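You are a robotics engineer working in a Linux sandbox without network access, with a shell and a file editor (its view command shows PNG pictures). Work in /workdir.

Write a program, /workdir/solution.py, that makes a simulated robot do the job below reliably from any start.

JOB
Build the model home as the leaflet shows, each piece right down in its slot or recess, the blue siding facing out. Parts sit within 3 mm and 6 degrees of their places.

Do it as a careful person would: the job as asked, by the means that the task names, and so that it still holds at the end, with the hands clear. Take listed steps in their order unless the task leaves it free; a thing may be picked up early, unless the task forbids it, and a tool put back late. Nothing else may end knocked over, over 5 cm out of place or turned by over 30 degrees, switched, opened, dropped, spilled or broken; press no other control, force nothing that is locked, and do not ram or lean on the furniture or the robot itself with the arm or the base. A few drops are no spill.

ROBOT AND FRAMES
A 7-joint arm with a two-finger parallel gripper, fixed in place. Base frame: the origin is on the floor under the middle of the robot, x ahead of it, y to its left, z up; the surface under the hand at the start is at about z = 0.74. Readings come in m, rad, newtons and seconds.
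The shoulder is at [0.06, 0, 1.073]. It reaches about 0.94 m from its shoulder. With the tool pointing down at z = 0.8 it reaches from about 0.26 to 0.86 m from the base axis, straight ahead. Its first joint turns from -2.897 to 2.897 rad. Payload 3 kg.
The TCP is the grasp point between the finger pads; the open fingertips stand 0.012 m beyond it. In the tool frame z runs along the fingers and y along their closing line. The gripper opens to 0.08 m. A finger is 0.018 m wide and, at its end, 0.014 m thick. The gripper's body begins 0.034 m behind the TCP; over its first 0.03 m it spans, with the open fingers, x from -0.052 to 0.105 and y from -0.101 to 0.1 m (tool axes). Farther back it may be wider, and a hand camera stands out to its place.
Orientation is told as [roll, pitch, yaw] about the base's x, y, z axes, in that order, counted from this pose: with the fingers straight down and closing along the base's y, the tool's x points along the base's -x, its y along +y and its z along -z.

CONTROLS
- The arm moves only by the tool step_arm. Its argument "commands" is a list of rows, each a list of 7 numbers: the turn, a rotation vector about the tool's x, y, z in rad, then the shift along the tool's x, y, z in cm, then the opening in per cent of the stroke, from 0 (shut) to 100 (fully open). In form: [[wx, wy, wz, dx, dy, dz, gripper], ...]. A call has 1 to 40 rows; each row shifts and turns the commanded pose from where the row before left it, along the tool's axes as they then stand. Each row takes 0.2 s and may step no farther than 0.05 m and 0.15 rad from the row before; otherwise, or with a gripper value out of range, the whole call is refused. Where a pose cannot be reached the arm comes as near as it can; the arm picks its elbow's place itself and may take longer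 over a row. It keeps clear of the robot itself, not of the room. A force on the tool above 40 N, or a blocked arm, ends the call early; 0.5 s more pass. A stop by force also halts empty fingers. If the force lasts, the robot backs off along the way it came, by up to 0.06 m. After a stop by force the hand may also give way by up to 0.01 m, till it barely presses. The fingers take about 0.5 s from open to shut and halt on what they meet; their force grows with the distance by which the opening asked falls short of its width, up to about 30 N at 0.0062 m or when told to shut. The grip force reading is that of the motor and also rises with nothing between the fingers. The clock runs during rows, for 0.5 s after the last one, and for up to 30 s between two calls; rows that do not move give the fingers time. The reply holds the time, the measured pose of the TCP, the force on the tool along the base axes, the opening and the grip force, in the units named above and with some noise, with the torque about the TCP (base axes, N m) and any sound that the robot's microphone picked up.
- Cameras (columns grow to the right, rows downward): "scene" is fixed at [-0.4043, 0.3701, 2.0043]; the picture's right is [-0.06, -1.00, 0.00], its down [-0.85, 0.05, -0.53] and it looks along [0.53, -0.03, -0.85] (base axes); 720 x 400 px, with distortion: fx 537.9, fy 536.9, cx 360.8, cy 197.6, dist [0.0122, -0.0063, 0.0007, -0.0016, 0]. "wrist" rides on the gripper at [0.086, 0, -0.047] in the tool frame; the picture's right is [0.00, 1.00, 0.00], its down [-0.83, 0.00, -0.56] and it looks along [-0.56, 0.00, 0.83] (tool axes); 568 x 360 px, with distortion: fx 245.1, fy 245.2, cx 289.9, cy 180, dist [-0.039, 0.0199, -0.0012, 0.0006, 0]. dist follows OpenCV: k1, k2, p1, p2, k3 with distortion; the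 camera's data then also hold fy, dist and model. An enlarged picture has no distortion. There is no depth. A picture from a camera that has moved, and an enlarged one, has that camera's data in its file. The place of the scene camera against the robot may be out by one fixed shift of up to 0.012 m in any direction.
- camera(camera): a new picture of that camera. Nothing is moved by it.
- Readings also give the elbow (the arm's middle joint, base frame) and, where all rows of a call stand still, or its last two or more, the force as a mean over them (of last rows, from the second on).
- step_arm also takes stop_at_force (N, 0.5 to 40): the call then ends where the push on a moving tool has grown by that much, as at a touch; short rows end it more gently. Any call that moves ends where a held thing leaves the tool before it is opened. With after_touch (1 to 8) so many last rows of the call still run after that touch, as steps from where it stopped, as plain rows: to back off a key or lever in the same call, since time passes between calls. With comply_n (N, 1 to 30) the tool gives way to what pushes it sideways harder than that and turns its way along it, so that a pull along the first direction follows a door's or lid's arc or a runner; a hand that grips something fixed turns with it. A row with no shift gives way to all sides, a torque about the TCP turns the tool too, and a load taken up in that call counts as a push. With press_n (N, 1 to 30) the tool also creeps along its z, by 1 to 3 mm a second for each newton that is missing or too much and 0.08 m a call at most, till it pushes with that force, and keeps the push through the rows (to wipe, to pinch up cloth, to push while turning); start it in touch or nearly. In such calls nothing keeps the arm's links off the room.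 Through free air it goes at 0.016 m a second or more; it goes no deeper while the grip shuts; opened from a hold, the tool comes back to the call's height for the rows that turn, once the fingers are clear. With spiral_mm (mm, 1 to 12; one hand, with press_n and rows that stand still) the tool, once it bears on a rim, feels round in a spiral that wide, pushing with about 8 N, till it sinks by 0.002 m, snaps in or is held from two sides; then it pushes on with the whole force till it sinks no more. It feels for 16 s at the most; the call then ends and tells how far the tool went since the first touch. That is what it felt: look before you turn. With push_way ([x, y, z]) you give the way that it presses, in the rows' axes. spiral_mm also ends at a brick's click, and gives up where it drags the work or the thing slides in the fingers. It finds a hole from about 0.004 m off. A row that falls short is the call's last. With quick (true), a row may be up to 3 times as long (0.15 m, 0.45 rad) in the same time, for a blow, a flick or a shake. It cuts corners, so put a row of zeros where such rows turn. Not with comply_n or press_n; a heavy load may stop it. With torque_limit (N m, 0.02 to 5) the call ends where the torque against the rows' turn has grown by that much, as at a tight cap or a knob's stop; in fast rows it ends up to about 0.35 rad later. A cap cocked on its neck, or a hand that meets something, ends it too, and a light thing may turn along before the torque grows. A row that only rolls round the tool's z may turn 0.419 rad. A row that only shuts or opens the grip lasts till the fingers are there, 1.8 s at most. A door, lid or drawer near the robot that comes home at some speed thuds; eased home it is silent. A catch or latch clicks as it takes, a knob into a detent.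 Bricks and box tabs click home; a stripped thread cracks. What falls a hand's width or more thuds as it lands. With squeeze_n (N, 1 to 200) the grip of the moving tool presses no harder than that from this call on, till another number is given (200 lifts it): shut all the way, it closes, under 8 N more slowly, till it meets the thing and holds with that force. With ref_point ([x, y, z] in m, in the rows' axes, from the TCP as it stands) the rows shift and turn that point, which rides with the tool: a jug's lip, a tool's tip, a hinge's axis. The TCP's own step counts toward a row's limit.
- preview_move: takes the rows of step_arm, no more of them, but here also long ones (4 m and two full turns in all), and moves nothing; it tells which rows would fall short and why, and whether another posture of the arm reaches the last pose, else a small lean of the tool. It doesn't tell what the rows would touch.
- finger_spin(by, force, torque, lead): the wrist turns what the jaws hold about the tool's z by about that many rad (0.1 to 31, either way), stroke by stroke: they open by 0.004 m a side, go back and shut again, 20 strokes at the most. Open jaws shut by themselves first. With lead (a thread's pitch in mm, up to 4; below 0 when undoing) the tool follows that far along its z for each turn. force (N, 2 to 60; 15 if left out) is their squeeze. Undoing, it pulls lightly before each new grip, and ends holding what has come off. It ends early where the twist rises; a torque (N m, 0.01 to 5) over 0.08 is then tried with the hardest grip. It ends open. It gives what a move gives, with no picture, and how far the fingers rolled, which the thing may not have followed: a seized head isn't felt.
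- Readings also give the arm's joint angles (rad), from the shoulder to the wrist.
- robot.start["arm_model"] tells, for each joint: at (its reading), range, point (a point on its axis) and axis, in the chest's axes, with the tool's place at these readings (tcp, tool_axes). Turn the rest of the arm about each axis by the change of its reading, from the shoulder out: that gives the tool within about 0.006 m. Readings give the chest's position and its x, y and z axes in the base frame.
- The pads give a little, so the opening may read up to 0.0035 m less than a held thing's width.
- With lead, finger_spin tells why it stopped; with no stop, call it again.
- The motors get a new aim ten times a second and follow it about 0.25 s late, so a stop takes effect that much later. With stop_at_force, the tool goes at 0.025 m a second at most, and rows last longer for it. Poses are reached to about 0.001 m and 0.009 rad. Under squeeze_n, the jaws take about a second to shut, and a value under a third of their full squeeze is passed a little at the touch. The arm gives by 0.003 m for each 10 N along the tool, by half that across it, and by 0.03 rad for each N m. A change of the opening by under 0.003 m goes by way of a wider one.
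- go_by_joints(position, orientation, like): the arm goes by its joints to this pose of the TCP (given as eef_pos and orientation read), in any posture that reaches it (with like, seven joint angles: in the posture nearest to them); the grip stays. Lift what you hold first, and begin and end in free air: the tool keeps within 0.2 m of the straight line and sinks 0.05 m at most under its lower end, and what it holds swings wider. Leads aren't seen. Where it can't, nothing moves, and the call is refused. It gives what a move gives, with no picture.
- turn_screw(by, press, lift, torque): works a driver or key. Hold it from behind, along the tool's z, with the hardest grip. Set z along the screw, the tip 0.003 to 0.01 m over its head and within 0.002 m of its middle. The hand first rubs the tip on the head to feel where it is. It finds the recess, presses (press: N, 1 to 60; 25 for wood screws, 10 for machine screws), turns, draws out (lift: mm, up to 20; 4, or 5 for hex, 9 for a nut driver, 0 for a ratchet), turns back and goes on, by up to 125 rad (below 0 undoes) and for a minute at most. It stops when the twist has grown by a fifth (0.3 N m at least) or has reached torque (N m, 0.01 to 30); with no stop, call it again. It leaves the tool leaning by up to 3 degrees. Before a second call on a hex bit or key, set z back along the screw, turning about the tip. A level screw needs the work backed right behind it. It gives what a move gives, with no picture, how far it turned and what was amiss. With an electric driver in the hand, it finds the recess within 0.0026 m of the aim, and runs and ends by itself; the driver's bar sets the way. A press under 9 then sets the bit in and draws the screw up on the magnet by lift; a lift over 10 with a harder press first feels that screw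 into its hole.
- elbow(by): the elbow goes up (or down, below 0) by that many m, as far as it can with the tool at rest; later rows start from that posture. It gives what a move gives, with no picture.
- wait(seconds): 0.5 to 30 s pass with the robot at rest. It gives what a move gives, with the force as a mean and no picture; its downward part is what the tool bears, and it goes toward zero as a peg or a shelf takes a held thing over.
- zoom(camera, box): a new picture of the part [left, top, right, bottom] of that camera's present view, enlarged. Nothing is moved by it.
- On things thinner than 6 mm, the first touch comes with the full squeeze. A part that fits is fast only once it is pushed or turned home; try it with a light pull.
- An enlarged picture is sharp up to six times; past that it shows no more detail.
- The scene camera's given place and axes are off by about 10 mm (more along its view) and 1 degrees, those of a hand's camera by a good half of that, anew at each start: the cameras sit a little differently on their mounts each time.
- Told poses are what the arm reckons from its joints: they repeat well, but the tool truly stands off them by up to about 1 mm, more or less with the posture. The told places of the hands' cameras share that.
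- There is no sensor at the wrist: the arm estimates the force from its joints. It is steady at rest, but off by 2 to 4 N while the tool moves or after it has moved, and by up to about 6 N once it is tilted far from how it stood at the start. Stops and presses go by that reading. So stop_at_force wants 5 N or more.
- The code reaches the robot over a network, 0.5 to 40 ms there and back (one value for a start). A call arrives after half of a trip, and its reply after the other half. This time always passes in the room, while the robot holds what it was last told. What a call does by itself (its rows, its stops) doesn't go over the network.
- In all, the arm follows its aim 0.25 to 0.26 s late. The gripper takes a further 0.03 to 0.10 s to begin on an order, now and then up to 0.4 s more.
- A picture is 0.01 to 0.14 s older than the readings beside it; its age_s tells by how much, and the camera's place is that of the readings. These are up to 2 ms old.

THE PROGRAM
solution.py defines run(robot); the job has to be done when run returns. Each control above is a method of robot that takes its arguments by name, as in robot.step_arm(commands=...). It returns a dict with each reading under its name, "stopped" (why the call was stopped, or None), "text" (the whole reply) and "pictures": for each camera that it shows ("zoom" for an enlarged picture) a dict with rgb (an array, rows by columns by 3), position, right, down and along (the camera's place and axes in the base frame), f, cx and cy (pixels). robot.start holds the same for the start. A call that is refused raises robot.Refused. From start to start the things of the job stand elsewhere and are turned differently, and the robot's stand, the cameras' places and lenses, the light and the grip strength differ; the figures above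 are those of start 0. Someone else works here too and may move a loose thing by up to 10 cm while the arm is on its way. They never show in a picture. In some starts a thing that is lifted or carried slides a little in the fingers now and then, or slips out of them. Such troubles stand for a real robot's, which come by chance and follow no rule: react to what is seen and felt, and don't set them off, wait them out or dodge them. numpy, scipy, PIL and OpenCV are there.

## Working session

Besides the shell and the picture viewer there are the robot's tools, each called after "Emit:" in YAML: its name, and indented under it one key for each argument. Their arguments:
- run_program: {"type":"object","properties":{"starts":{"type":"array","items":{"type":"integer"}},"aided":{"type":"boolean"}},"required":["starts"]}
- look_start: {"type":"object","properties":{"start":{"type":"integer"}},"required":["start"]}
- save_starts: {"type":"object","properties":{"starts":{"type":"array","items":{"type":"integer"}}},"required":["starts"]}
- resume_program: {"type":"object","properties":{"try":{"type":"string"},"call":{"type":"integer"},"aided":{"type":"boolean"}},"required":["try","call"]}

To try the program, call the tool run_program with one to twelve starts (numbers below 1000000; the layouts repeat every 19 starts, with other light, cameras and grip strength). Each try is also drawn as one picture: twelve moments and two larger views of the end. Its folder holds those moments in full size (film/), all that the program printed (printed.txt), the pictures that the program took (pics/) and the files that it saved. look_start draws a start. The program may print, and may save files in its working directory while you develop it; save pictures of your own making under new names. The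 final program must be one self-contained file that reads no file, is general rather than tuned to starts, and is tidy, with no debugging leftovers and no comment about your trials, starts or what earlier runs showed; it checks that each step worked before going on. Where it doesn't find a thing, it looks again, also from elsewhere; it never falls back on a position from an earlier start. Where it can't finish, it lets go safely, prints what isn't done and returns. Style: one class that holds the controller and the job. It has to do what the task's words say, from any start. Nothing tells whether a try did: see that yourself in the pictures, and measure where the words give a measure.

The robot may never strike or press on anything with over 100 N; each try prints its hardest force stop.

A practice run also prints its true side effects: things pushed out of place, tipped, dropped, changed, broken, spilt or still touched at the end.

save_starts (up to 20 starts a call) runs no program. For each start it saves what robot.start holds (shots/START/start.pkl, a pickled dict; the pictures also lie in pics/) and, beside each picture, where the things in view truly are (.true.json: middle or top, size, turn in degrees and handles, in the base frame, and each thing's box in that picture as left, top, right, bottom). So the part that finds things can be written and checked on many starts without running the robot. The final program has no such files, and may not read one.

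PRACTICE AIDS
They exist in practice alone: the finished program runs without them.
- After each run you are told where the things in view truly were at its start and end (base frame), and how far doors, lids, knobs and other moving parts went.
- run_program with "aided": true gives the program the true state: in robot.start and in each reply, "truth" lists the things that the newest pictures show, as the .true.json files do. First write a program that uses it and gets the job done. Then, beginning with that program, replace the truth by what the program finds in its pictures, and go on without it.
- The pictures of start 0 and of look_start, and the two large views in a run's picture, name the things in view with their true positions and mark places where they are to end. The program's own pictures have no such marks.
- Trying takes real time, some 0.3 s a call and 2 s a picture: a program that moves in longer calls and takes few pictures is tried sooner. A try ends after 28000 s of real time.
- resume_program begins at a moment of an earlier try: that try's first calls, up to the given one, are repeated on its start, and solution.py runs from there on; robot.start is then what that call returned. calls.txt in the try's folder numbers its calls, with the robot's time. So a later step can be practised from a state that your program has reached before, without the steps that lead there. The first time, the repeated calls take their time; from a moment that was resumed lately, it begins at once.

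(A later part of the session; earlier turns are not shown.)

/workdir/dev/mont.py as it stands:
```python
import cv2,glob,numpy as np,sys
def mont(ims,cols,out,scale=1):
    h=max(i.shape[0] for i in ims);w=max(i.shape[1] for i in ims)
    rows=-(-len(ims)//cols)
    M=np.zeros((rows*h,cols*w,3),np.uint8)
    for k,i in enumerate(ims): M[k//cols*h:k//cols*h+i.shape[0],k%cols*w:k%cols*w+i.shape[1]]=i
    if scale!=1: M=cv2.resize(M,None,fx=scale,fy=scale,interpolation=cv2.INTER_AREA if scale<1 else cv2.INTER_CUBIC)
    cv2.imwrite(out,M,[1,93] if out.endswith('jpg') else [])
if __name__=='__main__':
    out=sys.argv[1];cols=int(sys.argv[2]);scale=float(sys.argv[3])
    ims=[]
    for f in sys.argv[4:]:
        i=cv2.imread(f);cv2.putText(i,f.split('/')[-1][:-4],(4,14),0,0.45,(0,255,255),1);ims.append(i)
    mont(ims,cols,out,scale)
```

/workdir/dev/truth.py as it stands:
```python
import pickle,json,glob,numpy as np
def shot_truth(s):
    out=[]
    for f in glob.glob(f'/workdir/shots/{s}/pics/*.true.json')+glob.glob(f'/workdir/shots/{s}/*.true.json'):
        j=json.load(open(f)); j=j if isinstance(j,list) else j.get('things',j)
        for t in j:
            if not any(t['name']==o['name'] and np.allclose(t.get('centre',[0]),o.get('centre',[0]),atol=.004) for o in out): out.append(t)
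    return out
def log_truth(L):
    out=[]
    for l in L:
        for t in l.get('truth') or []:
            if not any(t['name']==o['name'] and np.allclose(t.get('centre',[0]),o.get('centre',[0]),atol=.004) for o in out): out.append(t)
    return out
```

```bash
cd /workdir; cat dev/hooks.py dev/core.py; cat runs/010_start42/notes.txt
```

```text
# ======== development hooks ========
import pickle, time, traceback
np.set_printoptions(suppress=True, linewidth=200, precision=1)
class Spy:
    def __init__(s, robot, out):
        s.robot, s.out, s.start, s.Refused, s.n, s.truth, s.t = robot, out, robot.start, robot.Refused, 0, None, 0
    def __getattr__(s, name):
        def call(**k):
            s.n += 1
            try: r = getattr(s.robot, name)(**k)
            except s.Refused as e:
                s.out.write(f'   #{s.n} {name} REFUSED {e}\n'); raise
            s.truth = r.get('truth', s.truth); s.t = r.get('time', s.t)
            if r.get('stopped') or 'sound' in r.get('text', '') or k.get('spiral_mm') or k.get('press_n'):
                extra = [l for l in r['text'].split('\n') if l.split(':')[0] not in ('time','eef_pos','orientation','torque','finger_force','joint angles','elbow','chest position','chest axes','truth') and 'joints allow' not in l]
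                s.out.write(f'   #{s.n} {name} {extra}\n')
            return r
        return call
class Dev(Builder):
    def note(s, kind, piece, pose, views, info):
        spy = s.robot; name = 'model ' + (piece.name if piece else 'plot'); body = piece.body if piece else PLOT
        line = f'#{spy.n} t{spy.t:.0f} {kind} {name[6:]} {info}'
        mid = apply(pose, body.middle)
        if views and spy.truth:
            T = [t for t in spy.truth if t['name'] == name]
            if T:
                t = min(T, key=lambda t: np.linalg.norm(1000 * np.array(t['centre']) - mid))
                line += f" vs truth {mid - 1000 * np.array(t['centre'])} yaw {np.degrees(wrap(np.arctan2(pose[1,0],pose[0,0]) - np.radians(t['yaw']))):.1f} tilt {t['tilt']}"
        if kind == 'held':
            d = inverse(views[0].tool) @ pose
            line += f' slid {apply(d, body.middle) - apply(s.grip, body.middle)} {1e3 * turn_of(d @ inverse(s.grip))}'
        if kind == 'plot': line += f' moved {(pose - s.plot)[:3, 3]} {1e3 * turn_of(pose @ inverse(s.plot))}'
        if piece and not views and kind != 'grasp':
            d = inverse(s.plot) @ pose
            line += f' off {(d - piece.home)[:3, 3]} {1e3 * turn_of(d @ inverse(piece.home))}'
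        spy.out.write(line + '\n'); spy.out.flush()
        s.log.append(dict(n=spy.n, kind=kind, name=name[6:], pose=pose, info=info, truth=spy.truth if views else None, plot=s.plot, rack=s.rack, grip=s.grip,
            held=s.held and s.held.name, things=[(p.name, s.plot @ p.home if p.placed else p.pose, p is piece) for p in s.pieces if p is not s.held], views=[v.id for v in views]))
    def photograph(s, box):
        v = super().photograph(box); v.id = len(s.views); v.n = s.robot.n; v.truth = s.robot.truth; s.views.append(v); return v
def run(robot):
    out = open('notes.txt', 'w'); spy = Spy(robot, out); b = Dev(spy); b.log, b.views = [], []; t0 = time.time()
    import builtins
    def say(*a): out.write(f'#{spy.n} >>> ' + ' '.join(map(str, a)) + '\n'); builtins.print(*a)
    globals()['print'] = say
    try: b.build()
    except Exception: say(traceback.format_exc()[-900:])
    finally:
        out.write(f'real {time.time() - t0:.0f}s sim {spy.t:.0f}s calls {spy.n} pics {len(b.views)} mount {b.mount[:3, 3]} {1e3 * turn_of(b.mount)} bias {b.bias} leaflet {b.leaflet and (b.leaflet[1][:2, 3], b.leaflet[0].low[0].round(), b.leaflet[0].high[0].round())}\n'); out.close()
        keep = lambda v: dict({k: x for k, x in vars(v).items() if k not in ('rgb', 'image', 'maps', 'screens')}, png=cv2.imencode('.jpg', v.rgb[..., ::-1], [1, 97, cv2.IMWRITE_JPEG_SAMPLING_FACTOR, cv2.IMWRITE_JPEG_SAMPLING_FACTOR_444])[1])
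        pickle.dump(dict(log=b.log, views=[keep(v) for v in b.views], mount=b.mount, told_mount=b.told_mount, bias=b.bias, plot=b.plot), open('log.pkl', 'wb'))
import glob,os,pickle,sys
for f in sorted(glob.glob('/workdir/dev/src/[0-8]*.py')): exec(compile(open(f).read(),f,'exec'))
sys.path.insert(0,'/workdir/dev')
from mont import mont
from truth import log_truth
np.set_printoptions(suppress=True,linewidth=200,precision=2)
def eefpose(r):
    P=np.eye(4);P[:3,:3]=Rotation.from_euler('xyz',r['orientation']).as_matrix()@np.diag([-1.,1,-1]);P[:3,3]=1000*np.array(r['eef_pos']);return P
def oldview(l,white=np.zeros(3,np.float32)):
    c=l['pic'];P=np.eye(4);P[:3,:3]=Rotation.from_matrix(np.array([c['right'],c['down'],c['along']]).T).as_matrix();P[:3,3]=1000*c['position']
    tool=eefpose(l['r'])
    return Record(rgb=c['rgb'],image=np.log(np.float32(c['rgb'])+25),focal=c['f'],centre=np.array([c['cx'],c['cy']]),told=P,camera=P,tool=tool,screens=[(fingers(round(1000*l['r']['width']),3),tool)],maps={},white=white,tag=l['tag'])
def overlay(v,items,screens=[],k=1):
    im=cv2.resize(v.rgb[:,:,::-1],None,fx=k,fy=k,interpolation=cv2.INTER_CUBIC)
    for b,p in items:
        e=visible_edges(b,p,v,screens)
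        for q,w in zip(e.pixels,e.weights): cv2.circle(im,tuple(int(x) for x in ((q+.5)*k-.5)*16),14,(255,0,255) if w==1 else (0,255,255),-1,cv2.LINE_AA,4)
    return im
def tpose(t,z=TABLE): return at(1000*t['centre'][0],1000*t['centre'][1],z,np.radians(t['yaw']))
def table_white(views):
    t=np.concatenate([log_colours(v.rgb[::6,::6]).reshape(-1,3) for v in views])
    t=t[(t[:,2]>4.7)&(abs(t[:,0]+.08)<.17)&(abs(t[:,1]-.06)<.14)]
    return np.float32(np.median(t,0))
def load(s):
    L=pickle.load(open(f'/workdir/runs/009_start{s}/log.pkl','rb'));T=log_truth(L)
    V=[oldview(l) for l in L if 'pic' in l];w=table_white([v for v in V if v.tag=='survey'])
    for v in V: v.white=w
    return V,T
STARTS=[19,20,22,24,25,27,28,32,33,34,35,37]
def loadrun(d):
    d=glob.glob(f'/workdir/runs/{d}*')[0];L=pickle.load(open(d+'/log.pkl','rb'));V=[]
    for v in L['views']:
        v=Record(**v);v.rgb=np.ascontiguousarray(cv2.imdecode(v.png,1)[...,::-1]);v.maps={};v.image=np.log(np.float32(v.rgb)+25)
        v.screens=[(fingers(round(v.width),3),v.tool),(PALM_ALONE,v.tool)];V.append(v)
    return L,V
def screens_of(e,V,own=False):
    s=[(PLOT,e['plot'])]*(e['kind']!='plot')+[(RACK,e['rack'])]+[(SHAPES[n],p) for n,p,me in e['things'] if p is not None and not me]
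    if e['held'] and e['kind']=='plot': s.append((SHAPES[e['held']],V[e['views'][0]].tool@e['grip']))
    return s
def shownotes(d,pick,out='/workdir/dev/a.jpg',cols=4,k=.8):
    L,V=loadrun(d);ims=[]
    for e in L['log']:
        if e['views'] and pick(e):
            for i in e['views']:
                im=overlay(V[i],[(SHAPES.get(e['name'],PLOT),e['pose'])],screens_of(e,V));cv2.putText(im,f"#{V[i].n} {e['kind']} {e['name']}",(4,16),0,.55,(0,255,255),2);ims.append(im)
    if out: mont(ims,cols,out,k)
    return ims
#39 t68 examine sofa [(np.float64(0.89), np.float64(0.9)), (np.float64(0.68), np.float64(0.72))] vs truth [ 0.2  0.5 -0.7] yaw 0.4 tilt 0
#42 t73 pick sofa (np.float64(0.9), np.float64(24.2)) vs truth [ 0.5 -0.1 -0.7] yaw 0.4 tilt 0
#45 t77 grasp sofa 19.3
#51 t84 held sofa 0.87 vs truth [ 0.7 -0.9 -1. ] yaw 0.2 tilt 0 slid [-0.2  0.1 -0.2] [ 0.8 -6.2 -0. ]
#52 t84 plot plot 0.97 vs truth [-0.  -0.2  0.1] yaw 0.1 tilt 0 moved [-0.1 -0.5  0.4] [ 2.  -1.5 -0.2]
#55 t86 held sofa 0.89 vs truth [ 0.2 -0.5 -0.3] yaw 0.2 tilt 0 slid [ 0.1 -0.   0. ] [ 2.   7.2 -0.2]
#56 t86 plot plot 0.94 vs truth [0.2 0.2 0.2] yaw 0.2 tilt 0 moved [0.2 0.3 0.1] [ 2.  -1.1  0.2]
#57 t88 entry sofa  off [ 0.3 -0.2  7.8] [ 3.9 -1.4  2. ]
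   #58 step_arm ['force: [0.8, 0.4, -1.0]', 'width: 0.0193', "stopped in row 7: the force on the tool changed by as much as was asked; the commanded pose now lies on the row's line, as far along as the tool got"]
#58 t89 down sofa (array([ 0.8,  0.4, -1. ]), "stopped in row 7: the force on the tool changed by as much as was asked; the commanded pose now lies on the row's line, as far along as the tool got") off [-0.3 -0.   0.3] [ 3.9 -1.4  2. ]
#59 t89 held sofa 0.98 vs truth [ 0.8 -0.5 -0.5] yaw 0.2 tilt 0 slid [-0.2 -0.   0.1] [ 1.2 -2.3 -0.1]
#60 t89 plot plot 0.94 vs truth [ 0.2 -0.   0.1] yaw 0.1 tilt 0 moved [ 0.  -0.2 -0. ] [ 0.7 -0.9 -0.7]
#60 t89 seat sofa  off [-0.5 -0.2  0.3] [6.2 0.6 2.9]
#67 t100 examine kitchen counter [(np.float64(0.67), np.float64(0.94)), (np.float64(0.49), np.float64(0.65))] vs truth [ 0.4 -0.2 -0.1] yaw 0.1 tilt 0
#70 t105 pick kitchen counter (np.float64(0.94), np.float64(24.1)) vs truth [ 0.8  0.1 -0.2] yaw -0.3 tilt 0
#73 t110 grasp kitchen counter 0.0
#75 >>> kitchen counter: the fingers missed it
#79 t116 examine kitchen counter [(np.float64(0.15), np.float64(0.38)), (np.float64(0.12), np.float64(0.35))] vs truth [-24.4 -50.8   0.4] yaw 6.6 tilt 0
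#86 t125 examine kitchen counter [(np.float64(0.3), np.float64(0.59)), (np.float64(0.33), np.float64(0.61))] vs truth [-496.5  181.5   -0.2] yaw 82.6 tilt 0
#92 t136 examine kitchen counter [(np.float64(0.39), np.float64(0.74)), (np.float64(0.39), np.float64(0.65))] vs truth [ 177.4 -285.8   -0.1] yaw 66.8 tilt 0
#98 t147 examine kitchen counter [(np.float64(0.37), np.float64(0.58)), (np.float64(0.31), np.float64(0.34))] vs truth [-560.2  453.4   -0. ] yaw 71.0 tilt 0
#102 t151 examine kitchen counter [(np.float64(0.0), np.float64(0.0)), (np.float64(0.0), np.float64(0.0))] vs truth [  3.4 508.3   0. ] yaw 56.9 tilt 0
#129 t177 examine kitchen counter [(np.float64(0.66), np.float64(0.97)), (np.float64(0.49), np.float64(0.64))] vs truth [-0.2 -0.2  0.1] yaw -0.1 tilt 0
#133 t182 pick kitchen counter (np.float64(0.99), np.float64(21.2)) vs truth [-0.6 -0.4  0.2] yaw 0.2 tilt 0
#136 t186 grasp kitchen counter 16.5
#140 t191 held kitchen counter 0.88 vs truth [-0.3  0.   0.3] yaw 0.3 tilt 0 slid [-0.1 -0.2 -0.1] [  3.  -10.6  -0.4]
#141 t191 plot plot 0.95 vs truth [-0.2  0.   0.2] yaw 0.1 tilt 0 moved [-0.3  0.   0.1] [-0.7  0.8  0.1]
#144 t194 held kitchen counter 0.89 vs truth [-0.4 -0.5  0.7] yaw 0.3 tilt 1 slid [-0.1 -0.1  0. ] [ 2.4 -3.   0.3]
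#145 t194 plot plot 0.98 vs truth [-0.1 -0.1  0.1] yaw 0.2 tilt 0 moved [ 0.  -0.2 -0.2] [ 0.2 -0.1  0.9]
#146 t196 entry kitchen counter  off [ 0.2 -0.3  7.4] [2.3 4.8 1.1]
   #147 step_arm ['force: [-2.0, -1.3, 1.1]', 'width: 0.0165', "stopped in row 9: the force on the tool changed by as much as was asked; the commanded pose now lies on the row's line, as far along as the tool got"]
#147 t198 down kitchen counter (array([-2. , -1.3,  1.1]), "stopped in row 9: the force on the tool changed by as much as was asked; the commanded pose now lies on the row's line, as far along as the tool got") off [ 0.1 -0.2  1.3] [-0.5  2.8  0.1]
#148 t198 held kitchen counter 0.94 vs truth [-0.1 -0.2  0.5] yaw 0.5 tilt 0 slid [ 0.2  0.2 -0.1] [ 1.7 -2.4 -4.9]
#149 t198 plot plot 0.98 vs truth [ 0.  -0.1 -0.1] yaw 0.2 tilt 0 moved [ 0.2  0.1 -0.1] [ 0.2 -0.1 -0.2]
#149 t198 seat kitchen counter  off [ 0.3 -0.4  1.6] [-0.4  5.3  5.4]
#156 t207 examine bed [(np.float64(0.92), np.float64(0.94)), (np.float64(0.55), np.float64(0.57))] vs truth [-0.3  0.2  0.4] yaw -0.5 tilt 0
#159 t211 pick bed (np.float64(0.97), np.float64(24.2)) vs truth [ 0.2 -0.  -0.5] yaw -0.4 tilt 0
#162 t216 grasp bed 31.2
#168 t222 held bed 0.83 vs truth [0.7 0.5 0. ] yaw 0.2 tilt 1 slid [-0.1  0.  -0.2] [-0.5 -0.9  0.6]
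#169 t222 plot plot 0.89 vs truth [ 0.6 -0.3 -0. ] yaw 0.1 tilt 0 moved [ 0.6 -0.2  0.1] [-1.   0.2 -1.4]
#172 t226 held bed 0.83 vs truth [ 0.7  0.3 -0.2] yaw 0.3 tilt 1 slid [-0. -0. -0.] [ 1.1 -0.5 -0.9]
#173 t226 plot plot 0.93 vs truth [0.3 0.  0.1] yaw 0.0 tilt 0 moved [-0.3  0.3  0.1] [-0.6 -0.4 -0.7]
#174 t228 entry bed  off [-0.1  0.   8.3] [ 0.7 -4.   3.9]
#175 t230 down bed (array([-2.2, -2.2,  6.6]), None) off [ 0.2 -0.3 -0.1] [ 2.7 -3.   3.9]
#176 t230 held bed 0.99 vs truth [ 0.2  0.3 -0.2] yaw 0.3 tilt 0 slid [ 0.3 -0.  -0.1] [-0.9  0.8  0.2]
#177 t230 plot plot 0.95 vs truth [0.2 0.  0. ] yaw 0.1 tilt 0 moved [-0.2 -0.  -0. ] [-0.4  0.7  0.3]
#177 t230 seat bed  off [ 0.1 -0.1 -0.1] [ 2.8 -3.5  3.4]
#185 t242 examine bathtub [(np.float64(0.76), np.float64(0.99))] vs truth [0.1 0.4 1.2] yaw 179.6 tilt 0
#188 t245 pick bathtub (np.float64(0.96), np.float64(16.4)) vs truth [-0.   0.1  1. ] yaw 179.6 tilt 0
#191 t249 grasp bathtub 37.7
#197 t257 held bathtub 0.8 vs truth [-0.1  0.3  0.2] yaw -180.0 tilt 0 slid [-0.2 -0.   0.2] [-1.1  0.2  1.2]
#198 t257 plot plot 0.98 vs truth [-0.2 -0.1  0.1] yaw 0.1 tilt 0 moved [-0.4 -0.1  0. ] [-0.4  0.3  0.6]
#201 t260 held bathtub 0.83 vs truth [-0.1 -0.1  0.6] yaw 179.9 tilt 0 slid [-0.1  0.   0.1] [-0.9 -1.1  0.8]
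#202 t260 plot plot 0.98 vs truth [-0.1 -0.2  0.1] yaw 0.1 tilt 0 moved [ 0.1 -0.1  0. ] [ 0.9 -1.4 -0. ]
#203 t262 entry bathtub  off [0.2 0.1 7.6] [-4.9 -2.8 -4.4]
   #204 step_arm ['force: [-0.3, -1.6, 2.7]', 'width: 0.0377', "stopped in row 9: the force on the tool changed by as much as was asked; the commanded pose now lies on the row's line, as far along as the tool got"]
#204 t264 down bathtub (array([-0.3, -1.6,  2.7]), "stopped in row 9: the force on the tool changed by as much as was asked; the commanded pose now lies on the row's line, as far along as the tool got") off [-0.   0.1  0.4] [-3.9 -2.8 -3. ]
#205 t264 held bathtub 0.96 vs truth [-0.2 -0.6 -0.3] yaw 179.9 tilt 0 slid [ 0. -0. -0.] [-0.1  0.8  0.2]
#206 t264 plot plot 0.89 vs truth [-0.  -0.3 -0. ] yaw 0.1 tilt 0 moved [ 0.1 -0.1 -0.2] [ 0.6 -0.4  0.3]
#206 t264 seat bathtub  off [0.1 0.1 0.6] [-3.2 -3.6 -3.4]
#214 t275 examine partition [(np.float64(0.8), np.float64(0.96))] vs truth [-0.1  0.1  0.9] yaw -0.3 tilt 0
#217 t278 pick partition (np.float64(0.99), np.float64(24.6)) vs truth [ 0.1 -0.   0.8] yaw 179.7 tilt 0
#220 t282 grasp partition 5.5
#226 t289 held partition 0.95 vs truth [0.3 0.4 1.2] yaw 179.8 tilt 0 slid [ 0.1 -0.   0.1] [-0.5 -2.4  0.9]
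#227 t289 plot plot 0.94 vs truth [-0.1  0.1 -0.2] yaw 0.1 tilt 0 moved [-0.1  0.4 -0.1] [-1.2  1.2  0. ]
#230 t293 held partition 0.99 vs truth [-0.  -0.1  1. ] yaw 179.9 tilt 0 slid [ 0.1 -0.  -0.2] [-0.3 -0.2  0.3]
#231 t293 plot plot 0.95 vs truth [ 0.   0.1 -0.1] yaw 0.1 tilt 0 moved [ 0.1 -0.   0.1] [-0.7  0.8  0.1]
#232 t294 entry partition  off [-0.   0.2 13.1] [-4.   3.2 -5.9]
#233 t297 down partition (array([-2.1, -1.9,  9.6]), None) off [-0.1 -0.1  0.7] [-4.   3.2 -3.9]
#234 t297 held partition 0.98 vs truth [-0.1  0.1  1.1] yaw 179.8 tilt 0 slid [ 0.1  0.  -0.2] [-1.1  0.7  0.4]
#235 t297 plot plot 0.94 vs truth [-0.1  0.1  0.2] yaw 0.1 tilt 0 moved [-0.1 -0.   0.2] [0.4 0.6 0.2]
#235 t297 seat partition  off [-0.2 -0.1  0.7] [-3.3  2.8 -4.5]
#242 t306 examine partition [(np.float64(0.77), np.float64(0.93))] vs truth [0.4 0.2 0.7] yaw -0.3 tilt 0
#245 t311 pick partition (np.float64(0.96), np.float64(24.7)) vs truth [ 0.4 -0.2  0.8] yaw 179.6 tilt 0
#248 t315 grasp partition 5.5
#252 t321 held partition 0.96 vs truth [0.2 0.1 1.7] yaw -179.8 tilt 0 slid [ 0.  -0.1 -0.1] [-1.7 -1.3  0.8]
#253 t321 plot plot 0.93 vs truth [ 0.   0.1 -0.2] yaw 0.1 tilt 0 moved [ 0.1 -0.  -0.4] [-1.1  0.2  0.3]
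#256 t326 held partition 0.98 vs truth [-0.5 -0.7  1.1] yaw -179.8 tilt 0 slid [ 0.  -0.  -0.1] [-0.4 -1.2 -0.2]
#257 t326 plot plot 0.98 vs truth [ 0.2 -0.1  0.1] yaw 0.1 tilt 0 moved [ 0.1 -0.1  0.3] [-0.2 -0.2 -0.8]
#258 t328 entry partition  off [ 0.1 -0.2 12.3] [-3.3 -2.2  1.3]
   #259 step_arm ['force: [-1.4, 0.0, 1.6]', 'width: 0.0055', "stopped in row 13: the force on the tool changed by as much as was asked; the commanded pose now lies on the row's line, as far along as the tool got"]
#259 t331 down partition (array([-1.4,  0. ,  1.6]), "stopped in row 13: the force on the tool changed by as much as was asked; the commanded pose now lies on the row's line, as far along as the tool got") off [ 0.3 -0.1  0.8] [-5.3 -2.2  1.3]
#260 t331 held partition 0.99 vs truth [ 0.3 -0.7  1.3] yaw -179.9 tilt 0 slid [ 0.1 -0.  -0.1] [0.9 0.2 0.1]
#261 t331 plot plot 0.96 vs truth [ 0.1 -0.1  0.1] yaw 0.1 tilt 0 moved [-0.1  0.   0. ] [-0.2  0.2  0.2]
#261 t331 seat partition  off [ 0.1 -0.1  0.8] [-5.4 -1.3  1. ]
#268 t340 examine window wall [(np.float64(0.83), np.float64(0.99)), (np.float64(0.68), np.float64(0.99))] vs truth [-0.5 -0.3  0.1] yaw -0.3 tilt 0
#271 t345 pick window wall (np.float64(0.99), np.float64(23.7)) vs truth [-0.6 -0.3  0.3] yaw -0.4 tilt 0
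#274 t349 grasp window wall 5.7
#279 t355 held window wall 1.0 vs truth [ 0.1 -0.8  1.4] yaw -0.5 tilt 0 slid [ 0.  -0.1 -0.9] [-0.3  0.9 -2.4]
#280 t355 plot plot 0.96 vs truth [ 0.1  0.3 -0.3] yaw 0.1 tilt 0 moved [-0.   0.4 -0.4] [ 1.1 -0.8 -0.2]
#283 t360 held window wall 1.0 vs truth [-0.3 -0.3  1.5] yaw -0.1 tilt 0 slid [ 0.  -0.  -0.3] [-0.1 -1.1  0. ]
#284 t360 plot plot 0.91 vs truth [ 0.2  0.2 -0.2] yaw 0.1 tilt 0 moved [ 0.1 -0.   0.1] [ 1.4 -0.5  0.2]
#285 t362 entry window wall  off [-0.2  0.7 13.6] [ 1.7  3.8 -4.1]
   #286 step_arm ['force: [-0.9, 0.1, 0.5]', 'width: 0.0057', "stopped in row 13: the force on the tool changed by as much as was asked; the commanded pose now lies on the row's line, as far along as the tool got"]
#286 t365 down window wall (array([-0.9,  0.1,  0.5]), "stopped in row 13: the force on the tool changed by as much as was asked; the commanded pose now lies on the row's line, as far along as the tool got") off [-0.2  0.1  1.6] [ 2.7  0.8 -2.1]
#287 t365 held window wall 1.0 vs truth [ 0.3 -0.3  1.8] yaw 0.0 tilt 0 slid [ 0.   0.  -0.3] [ 0.  -9.3 -0. ]
#288 t365 plot plot 0.92 vs truth [-0.1 -0.2  0.1] yaw 0.2 tilt 0 moved [-0.3 -0.4  0.3] [0.9 0.1 0.9]
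#288 t365 seat window wall  off [-0.4 -0.5  1.6] [ 3.4 10.7 -2.9]
#296 t376 examine end wall [(np.float64(0.82), np.float64(0.99)), (np.float64(0.65), np.float64(0.99))] vs truth [ 0.3 -0.3  0.2] yaw -0.3 tilt 0
#299 t380 pick end wall (np.float64(0.99), np.float64(24.4)) vs truth [ 0.2 -0.5  0.3] yaw -0.3 tilt 0
#302 t384 grasp end wall 5.5
#308 t392 held end wall 0.98 vs truth [-0.4 -0.2  1. ] yaw 0.0 tilt 0 slid [ 0.3 -0.2 -0.7] [-0.1 -1.4  0.6]
#309 t392 plot plot 0.85 vs truth [ 0.1  0.5 -0. ] yaw 0.2 tilt 0 moved [ 0.2  0.7 -0.1] [-0.   0.7 -0.2]
#312 t396 held end wall 0.99 vs truth [-0.6 -0.1  1.5] yaw 0.0 tilt 0 slid [ 0.4  0.  -0.2] [-0.4  3.2 -0.3]
#313 t396 plot plot 0.84 vs truth [-0.1  0.6  0.1] yaw 0.2 tilt 0 moved [-0.2  0.1  0.1] [-0.1 -0.3  0.7]
#314 t398 entry end wall  off [-0.  -0.3 13.2] [-0.6  1.4 -2.5]
   #315 step_arm ['force: [-0.7, -0.5, 0.6]', 'width: 0.0055', "stopped in row 13: the force on the tool changed by as much as was asked; the commanded pose now lies on the row's line, as far along as the tool got"]
#315 t401 down end wall (array([-0.7, -0.5,  0.6]), "stopped in row 13: the force on the tool changed by as much as was asked; the commanded pose now lies on the row's line, as far along as the tool got") off [-0.3  0.9  1.2] [-0.6  1.4 -2.5]
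#316 t401 held end wall 0.98 vs truth [ 0.1 -0.7  1.2] yaw 0.1 tilt 0 slid [ 0. -0. -0.] [-0.   1.8  0.2]
#317 t401 plot plot 0.91 vs truth [0.1 0.5 0.1] yaw 0.2 tilt 0 moved [ 0.2 -0.   0.1] [-0.3 -0.4 -0.1]
#317 t401 seat end wall  off [-0.1  1.1  1.1] [ 1.2  0.9 -2.7]
#325 t413 examine end wall [(np.float64(0.83), np.float64(0.97)), (np.float64(0.64), np.float64(0.97))] vs truth [-0.6  0.5  0.5] yaw -0.3 tilt 0
#328 t418 pick end wall (np.float64(0.99), np.float64(23.7)) vs truth [-0.4  0.6  0.8] yaw -0.3 tilt 0
#331 t422 grasp end wall 5.5
#336 t430 held end wall 0.98 vs truth [-0.3 -0.5  1.2] yaw 0.4 tilt 0 slid [-0.3 -0.   0.1] [-0.6 -3.7  1.8]
#337 t430 plot plot 0.87 vs truth [ 0.1  0.2 -0.3] yaw 0.1 tilt 0 moved [-0.  -0.3 -0.4] [-0.7 -0.2 -1.1]
#340 t435 held end wall 0.97 vs truth [-0.2  0.2  1. ] yaw 0.1 tilt 0 slid [0. 0. 0.] [-0.8  0.4  0.4]
#341 t435 plot plot 0.88 vs truth [-0.3  0.3  0. ] yaw 0.2 tilt 0 moved [-0.5  0.1  0.4] [0.1 1.3 0.6]
#343 t438 entry end wall  off [ 0.2 -0.4 13.3] [-0.5  1.4 -2.1]
   #344 step_arm ['force: [-0.2, -1.4, -0.9]', 'width: 0.0055', "stopped in row 7: the force on the tool changed by as much as was asked; the commanded pose now lies on the row's line, as far along as the tool got"]
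#344 t440 down end wall (array([-0.2, -1.4, -0.9]), "stopped in row 7: the force on the tool changed by as much as was asked; the commanded pose now lies on the row's line, as far along as the tool got") off [-0.   0.3  8.9] [-2.5  1.4 -2.1]
   #345 step_arm ['force: [-1.1, 2.8, 9.7]', 'mean force: [-0.57, -0.11, 7.19]', 'width: 0.0055', 'the tool went since the first touch: [-0.0018, -0.0084, -0.001]']
#345 t456 spiral end wall (array([-1.1,  2.8,  9.7]), None) off [-2.7  8.6 -0.2] [ 7.7 -9.5 25.8]
#346 t456 held end wall 0.76 vs truth [ 0.4 -2.   0.4] yaw -0.4 tilt 3 slid [ 0.8 -0.1 -0.5] [-0.7  7.4  1.4]
#347 t456 plot plot 0.93 vs truth [-0.   0.2  0. ] yaw -0.6 tilt 0 moved [-2.7 -3.2 -0. ] [ 0.1 -0.1 22.2]
#347 t456 seat end wall  off [-2.6  2.4  0.3] [ 15.1 -10.3   2.2]
#354 t466 examine door wall [(np.float64(0.82), np.float64(0.98)), (np.float64(0.66), np.float64(0.98))] vs truth [ 0.4 -0.3  0.2] yaw -0.3 tilt 0
#357 t470 pick door wall (np.float64(0.99), np.float64(19.3)) vs truth [ 0.2 -0.5  0.3] yaw -0.3 tilt 0
#360 t475 grasp door wall 5.7
#366 t484 held door wall 0.97 vs truth [ 0.2 -0.   1.4] yaw -0.4 tilt 0 slid [-0.  -0.1 -0.6] [-0.3  9.2  0.6]
#367 t484 plot plot 0.87 vs truth [-0.5  0.2 -0. ] yaw -0.0 tilt 0 moved [-0.5 -1.  -0. ] [-0.3  0.1  9.4]
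#370 t489 held door wall 1.0 vs truth [-0.   0.3  1.5] yaw 0.1 tilt 1 slid [-0.  -0.  -0.4] [-0.1  1.7 -0.6]
#371 t489 plot plot 0.84 vs truth [-0.5  0.3 -0. ] yaw -0.0 tilt 0 moved [0.  0.1 0. ] [-0.3 -0.5 -0.4]
#372 t490 entry door wall  off [-0.8 -0.5 12.7] [1.7 2.  2.3]
   #373 step_arm ['force: [-0.7, 0.1, 0.0]', 'width: 0.0057', "stopped in row 13: the force on the tool changed by as much as was asked; the commanded pose now lies on the row's line, as far along as the tool got"]
#373 t494 down door wall (array([-0.7,  0.1,  0. ]), "stopped in row 13: the force on the tool changed by as much as was asked; the commanded pose now lies on the row's line, as far along as the tool got") off [-1.2 -0.5  1.2] [3.7 9.  0.3]
#374 t494 held door wall 1.0 vs truth [-0.   0.4  1.6] yaw -0.1 tilt 0 slid [-0.  -0.1 -0.2] [-0.2  0.4  0.6]
#375 t494 plot plot 0.93 vs truth [-0.4  0.4 -0.2] yaw -0.0 tilt 0 moved [ 0.   0.1 -0.2] [-1.1  0.8  0.3]
#375 t494 seat door wall  off [-1.2 -0.4  1.5] [ 2.5  9.4 -0.7]
#382 t503 examine roof [(np.float64(0.79), np.float64(0.92))] vs truth [-0.9  0.6 -0.2] yaw -179.8 tilt 0
#385 t506 pick roof (np.float64(0.96), np.float64(24.6)) vs truth [-1.1  0.3 -0.4] yaw -179.7 tilt 0
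#388 t510 grasp roof 11.6
#394 t517 held roof 0.94 vs truth [-0.8  0.5  0.1] yaw -179.8 tilt 0 slid [-0.4 -0.   0.1] [ 1.2 -0.1  1.1]
#395 t517 plot plot 0.92 vs truth [ 0.3 -0.4 -0.7] yaw -0.3 tilt 0 moved [ 0.7 -0.8 -0.5] [-0.4 -0.9 -5.1]
#398 t520 held roof 0.94 vs truth [-0.   0.4 -0.3] yaw 179.7 tilt 0 slid [-0.1  0.  -0. ] [0.2 0.1 0.2]
#399 t520 plot plot 0.96 vs truth [ 0.2 -0.5 -0.4] yaw -0.3 tilt 0 moved [-0.  -0.1  0.3] [ 0.1 -0.4 -0.1]
#400 t521 entry roof  off [ 0.3 -0.1  8.8] [ 4.6 -1.2 -1.3]
#401 t523 down roof (array([-1.5,  0.5,  8.8]), None) off [ 0.2 -0.9  0.2] [-1.4 -1.2  0.7]
#402 t523 held roof 0.95 vs truth [ 0.4 -0.4 -0.5] yaw 179.7 tilt 0 slid [-0.4 -0.   0. ] [-0.1  0.2  0.4]
#403 t523 plot plot 0.88 vs truth [ 0.2  0.  -0.4] yaw -0.2 tilt 0 moved [-0.1  0.5 -0.1] [-0.1 -0.3  2.5]
#403 t523 seat roof  off [-0.5 -0.8  0.3] [-1.5 -1.6 -2.2]
#411 t535 examine porch [(np.float64(0.85), np.float64(0.99))] vs truth [-0.   0.6 -0.2] yaw -179.6 tilt 0
#415 t541 pick porch (np.float64(0.98), np.float64(18.0)) vs truth [-0.1  0.5 -0.5] yaw 0.5 tilt 0
#418 t545 grasp porch 63.3
#423 t552 held porch 0.93 vs truth [-0.4  0.4  0.4] yaw -0.1 tilt 0 slid [-0.2 -0.  -0.5] [ -0.5 -12.    0.4]
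#424 t552 plot plot 0.94 vs truth [ 0.  -0.3 -0.1] yaw 0.0 tilt 0 moved [-0.1 -0.3  0.3] [0.5 0.2 3.3]
#427 t560 held porch 0.97 vs truth [-0.3 -0.2  0.2] yaw -0.1 tilt 1 slid [0.4 0.  0.3] [-0.1 16.2 -0.7]
#428 t560 plot plot 0.81 vs truth [-0.1  0.2 -0.5] yaw -0.1 tilt 0 moved [-0.1  0.5 -0.4] [-0.3 -0.7 -2.8]
#430 t562 entry porch  off [ 0.4 -0.4  8.4] [-3.3 -4.5  0.5]
   #431 step_arm ['force: [-1.1, -0.5, 0.8]', 'width: 0.0633', "stopped in row 10: the force on the tool changed by as much as was asked; the commanded pose now lies on the row's line, as far along as the tool got"]
#431 t565 down porch (array([-1.1, -0.5,  0.8]), "stopped in row 10: the force on the tool changed by as much as was asked; the commanded pose now lies on the row's line, as far along as the tool got") off [ 0.3 -0.4  0.6] [-0.3 -2.7  1.4]
#432 t565 held porch 0.97 vs truth [-0.6 -0.   0.3] yaw -0.1 tilt 0 slid [ 0.3  0.1 -0.2] [-0.4 16.3  1.8]
#433 t565 plot plot 0.92 vs truth [ 0.2 -0.2 -0.3] yaw -0.1 tilt 0 moved [ 0.2 -0.3  0.2] [0.2 0.4 0.7]
#433 t565 seat porch  off [ 0.7 -0.   0.8] [16.  -1.8 -1. ]
#442 t577 examine steps [(np.float64(0.88), np.float64(0.99)), (np.float64(0.74), np.float64(0.79))] vs truth [-0.2  0.4  0.1] yaw 0.0 tilt 0
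#446 t583 pick steps (np.float64(0.99), np.float64(10.8)) vs truth [-0.6  0.1 -0.2] yaw 0.3 tilt 0
#449 t587 grasp steps 27.0
#454 t594 held steps 0.98 vs truth [0.3 0.7 0.2] yaw 0.6 tilt 1 slid [-0.3  0.  -0. ] [ -2.2 -42.8   3.4]
#455 t594 plot plot 0.87 vs truth [0.1 0.4 0.1] yaw -0.1 tilt 0 moved [-0.1  0.6  0.4] [0.3 0.4 0.3]
#458 t602 held steps 0.9 vs truth [ 1.2  1.6 -2.7] yaw -0.1 tilt 2 slid [-1.7 -0.3  1.5] [-2.  14.3  2.8]
#459 t602 plot plot 0.89 vs truth [ 0.8  0.1 -0.8] yaw -0.1 tilt 0 moved [ 0.6 -0.3 -0.9] [-0.4  0.2  0.1]
#461 t604 entry steps  off [0.2 0.3 8.9] [ 4.3  5.5 -0.7]
#462 t606 down steps (array([-2.2, -2. ,  6.3]), None) off [ 0.1 -0.9 -1.3] [ 4.3  5.5 -0.7]
#463 t606 held steps 0.99 vs truth [ 0.4  0.9 -2.1] yaw -0.2 tilt 2 slid [ 0.2  0.1 -0.1] [-0.7  9.5  1. ]
#464 t606 plot plot 0.92 vs truth [ 0.7 -0.2 -0.7] yaw -0.1 tilt 0 moved [-0.1 -0.3  0.1] [-0.2 -0.2 -0.1]
#464 t606 seat steps  off [ 0.4 -1.  -1.1] [13.7  5.2 -1.9]
#473 t619 examine tree [(np.float64(0.88), np.float64(0.98))] vs truth [-0.6  1.   1.6] yaw 80.7 tilt 0
#476 t624 pick tree (np.float64(0.99), np.float64(21.4)) vs truth [-0.7  0.6  1.3] yaw 170.9 tilt 0
#479 t629 grasp tree 19.7
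#484 t635 held tree 0.97 vs truth [-0.7 -0.   1.3] yaw 170.9 tilt 0 slid [0.2 0.1 0.4] [ -6.1 -27.6  -4.6]
#485 t635 plot plot 0.85 vs truth [ 0.4 -0.1 -0.9] yaw -0.1 tilt 0 moved [-0.3  0.1 -0.2] [-0.6  0.1 -0.4]
#488 t643 held tree 0.95 vs truth [-0.4 -0.7  1.3] yaw 171.0 tilt 2 slid [-0. -0.  0.] [-1.5  1.6 -1.5]
#489 t643 plot plot 0.77 vs truth [ 0.3  0.6 -0.9] yaw -0.1 tilt 0 moved [-0.1  0.7 -0. ] [-0.2  0.   0. ]
#492 t646 entry tree  off [ 0.5 -0.2  9. ] [-2.9 -5.6  1.2]
   #493 step_arm ['force: [-0.9, -0.2, 1.9]', 'width: 0.0197', "stopped in row 10: the force on the tool changed by as much as was asked; the commanded pose now lies on the row's line, as far along as the tool got"]
#493 t648 down tree (array([-0.9, -0.2,  1.9]), "stopped in row 10: the force on the tool changed by as much as was asked; the commanded pose now lies on the row's line, as far along as the tool got") off [0.4 0.1 2.7] [-2.9 -5.6  1.2]
   #494 step_arm ['force: [-5.9, -1.1, 10.5]', 'mean force: [-1.41, -0.12, 7.81]', 'width: 0.0197', 'the tool went since the first touch: [0.003, -0.0014, -0.0017]']
#494 t665 spiral tree (array([-5.9, -1.1, 10.5]), None) off [-2.8 -0.4  0.8] [-3.7 -7.3 -8.5]
#495 t665 held tree 0.8 vs truth [ 0.7  1.1 -2.2] yaw 171.5 tilt 6 slid [-1.3  0.1  0.5] [-0.6 -6.1 -0.3]
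#496 t665 plot plot 0.39 vs truth [ 1.4  0.5 -1.3] yaw -0.2 tilt 0 moved [ 1.1 -0.1 -0.4] [-0.2 -0.1 -1.6]
#496 >>> tree: the plot is not where it was
real 953s sim 665s calls 496 pics 167 mount [-2.3 -0.  -1.6] [  0.7  -0.9 -11.8] bias [-0.6 -0.2 -0.8] leaflet (array([445.1, 587.4]), np.float64(-88.0), np.float64(368.0))
```

```bash
cd /workdir; cat runs/010_start38/notes.txt; echo; cat runs/010_start46/notes.txt; ls runs/010_start42 runs/010_start42/film
```

```text
#35 >>> Traceback (most recent call last):
  File "solution.py", line 1260, in run
    try: b.build()
         ~~~~~~~^^
  File "solution.py", line 1193, in build
    self.find_plot([self.place_camera(view) for view in views])
    ~~~~~~~~~~~~~~^^^^^^^^^^^^^^^^^^^^^^^^^^^^^^^^^^^^^^^^^^^^^
  File "solution.py", line 948, in find_plot
    raise Setback('the plot was not found')
<run_path>.Setback: the plot was not found

real 54s sim 38s calls 35 pics 16 mount [0. 0. 0.] [0. 0. 0.] bias [-0.7  0.7 -1.1] leaflet None

#37 t68 examine sofa [(np.float64(0.87), np.float64(0.89)), (np.float64(0.67), np.float64(0.54))] vs truth [-0.3  0.6  0.5] yaw 0.3 tilt 0
#42 t78 pick sofa (np.float64(0.86), np.float64(22.2)) vs truth [ 0.3 -0.7 -0.2] yaw 0.5 tilt 0
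#45 t82 grasp sofa 45.6
#51 t90 held sofa 0.74 vs truth [-0.3 -0.5 -0.3] yaw -0.1 tilt 1 slid [-0.2  0.4 -0.2] [-0.7 -2.8  0.5]
#52 t90 plot plot 0.95 vs truth [-0.3 -0.4  0.3] yaw 0.0 tilt 0 moved [ 0.4 -0.  -0.1] [ 2.  -0.2  1.1]
#55 t92 held sofa 0.9 vs truth [-0.2 -0.8 -0.9] yaw -0.1 tilt 0 slid [-0.7  0.2  0.4] [  0.3 -15.7  -0.4]
#56 t92 plot plot 0.96 vs truth [-0.2 -0.4  0.3] yaw -0.0 tilt 0 moved [0.1 0.1 0. ] [ 1.5 -0.4 -0.5]
#57 t94 entry sofa  off [0.1 0.1 7.6] [ 2.5  1.2 -2. ]
   #58 step_arm ['force: [0.3, 0.9, 0.0]', 'width: 0.0456', "stopped in row 8: the force on the tool changed by as much as was asked; the commanded pose now lies on the row's line, as far along as the tool got"]
#58 t96 down sofa (array([0.3, 0.9, 0. ]), "stopped in row 8: the force on the tool changed by as much as was asked; the commanded pose now lies on the row's line, as far along as the tool got") off [-0.1  1.3 -0.4] [ 3.5  1.2 -2. ]
#59 t96 held sofa 0.87 vs truth [-0.9 -0.9 -0.7] yaw -0.0 tilt 1 slid [-0.3  0.   0.1] [  0.2 -11.2  -1.5]
#60 t96 plot plot 0.97 vs truth [-0.3 -0.5  0.3] yaw -0.0 tilt 0 moved [-0.1 -0.1  0. ] [ 1.  -0.3  0.1]
#60 t96 seat sofa  off [-0.1  1.4 -0.5] [15.5  1.8 -0.7]
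#63 >>> Traceback (most recent call last):
  File "solution.py", line 1260, in run
    try: b.build()
         ~~~~~~~^^
  File "solution.py", line 1199, in build
    self.locate(piece)
    ~~~~~~~~~~~^^^^^^^
  File "solution.py", line 1021, in locate
    if self.examine(piece):
       ~~~~~~~~~~~~^^^^^^^
  File "solution.py", line 1004, in examine
    pose = fit(body, pose, views, screens, ON_TABLE, reaches=(1.5, 1.2, 0.9, 0.9))
  File "solution.py", line 590, in fit
    points, pins, misses, weights = map(np.concatenate, zip(*(edge_terms(body, now, v, screens, reach) for v in views)))
    ^^^^^^^^^^^^^^^^^^^^^^^^^^^^^
ValueError: not enough values to unpack (expected 4, got 0)

real 147s sim 100s calls 63 pics 25 mount [ 1.8  2.2 -1. ] [-1.   2.8  8.8] bias [-0.8  0.1 -1.2] leaflet (array([556.5, 450.4]), np.float64(-381.0), np.float64(69.0))
runs/010_start42:
calls.txt
film
film.png
log.pkl
notes.txt
pics
printed.txt
solution.py

runs/010_start42/film:
00_0s.png
01_25s.png
02_68s.png
03_104s.png
04_130s.png
05_163s.png
06_204s.png
07_256s.png
08_319s.png
09_440s.png
10_544s.png
11_665s.png
```

View /workdir/runs/010_start42/film.png

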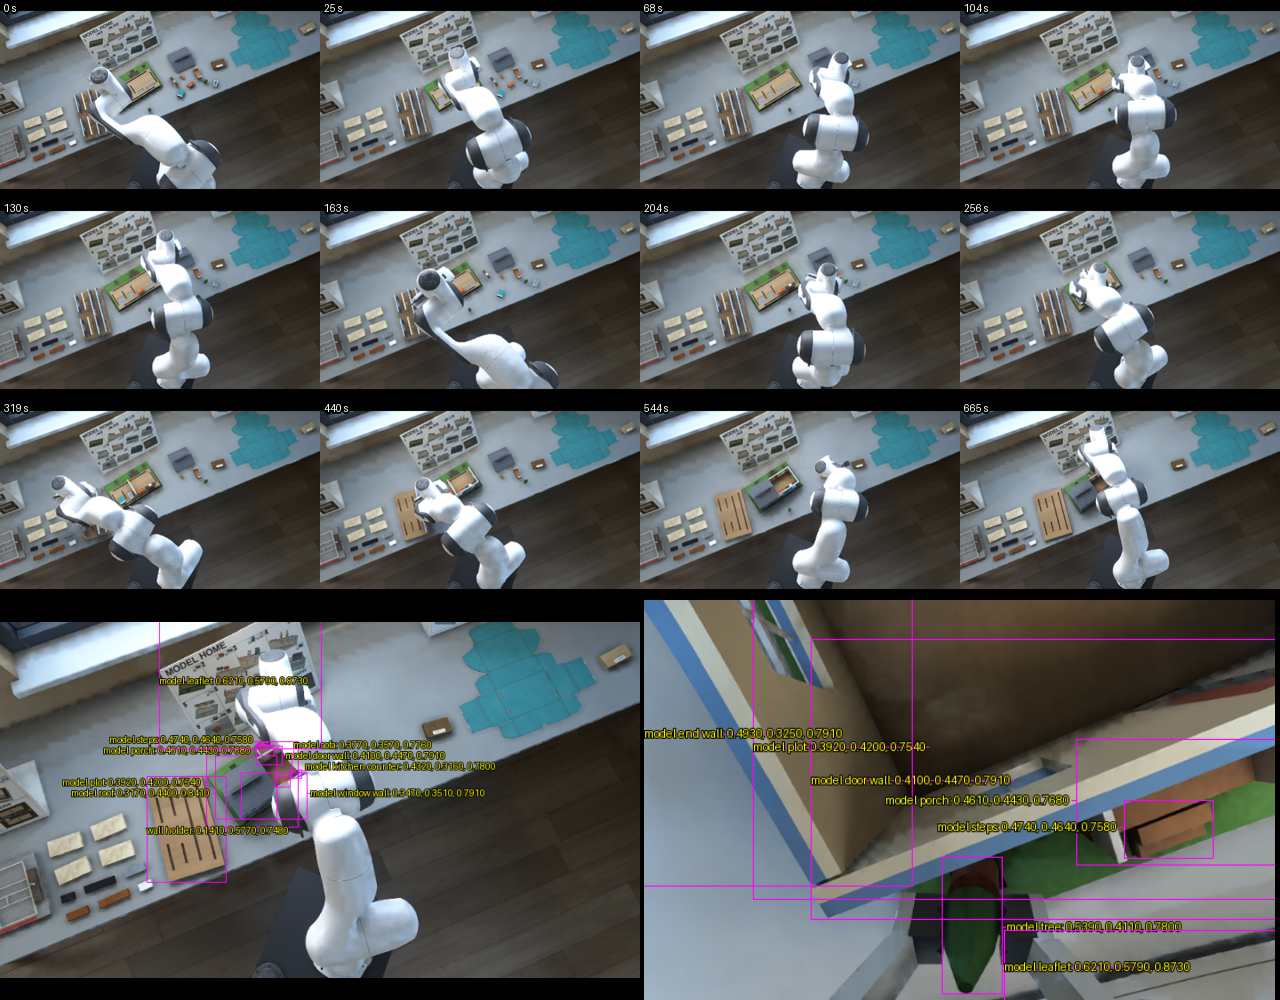

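```bash
cd /workdir; sed -n 66,80p runs/010_start42/calls.txt | cut -c1-260; sed -n 342,346p runs/010_start42/calls.txt | cut -c1-300;  sed -n 491,495p runs/010_start42/calls.txt | cut -c1-300; cat runs/010_start42/printed.txt | cut -c1-300
```

```text
66 100.1 s go_by_joints
67 100.1 s zoom
68 103.6 s go_by_joints
69 105.1 s step_arm
70 105.1 s zoom
71 106.0 s step_arm
72 108.3 s step_arm
73 109.5 s step_arm
74 110.6 s step_arm
75 111.7 s step_arm
76 112.8 s go_by_joints
77 112.8 s zoom
78 115.7 s go_by_joints
79 115.7 s zoom
80 118.2 s go_by_joints
342 436.8 s step_arm
343 437.8 s step_arm
344 439.7 s step_arm
345 456.2 s step_arm
346 456.2 s zoom
491 645.0 s step_arm
492 645.9 s step_arm
493 648.4 s step_arm
494 665.3 s step_arm
495 665.3 s zoom
kitchen counter: the fingers missed it
tree: the plot is not where it was
```

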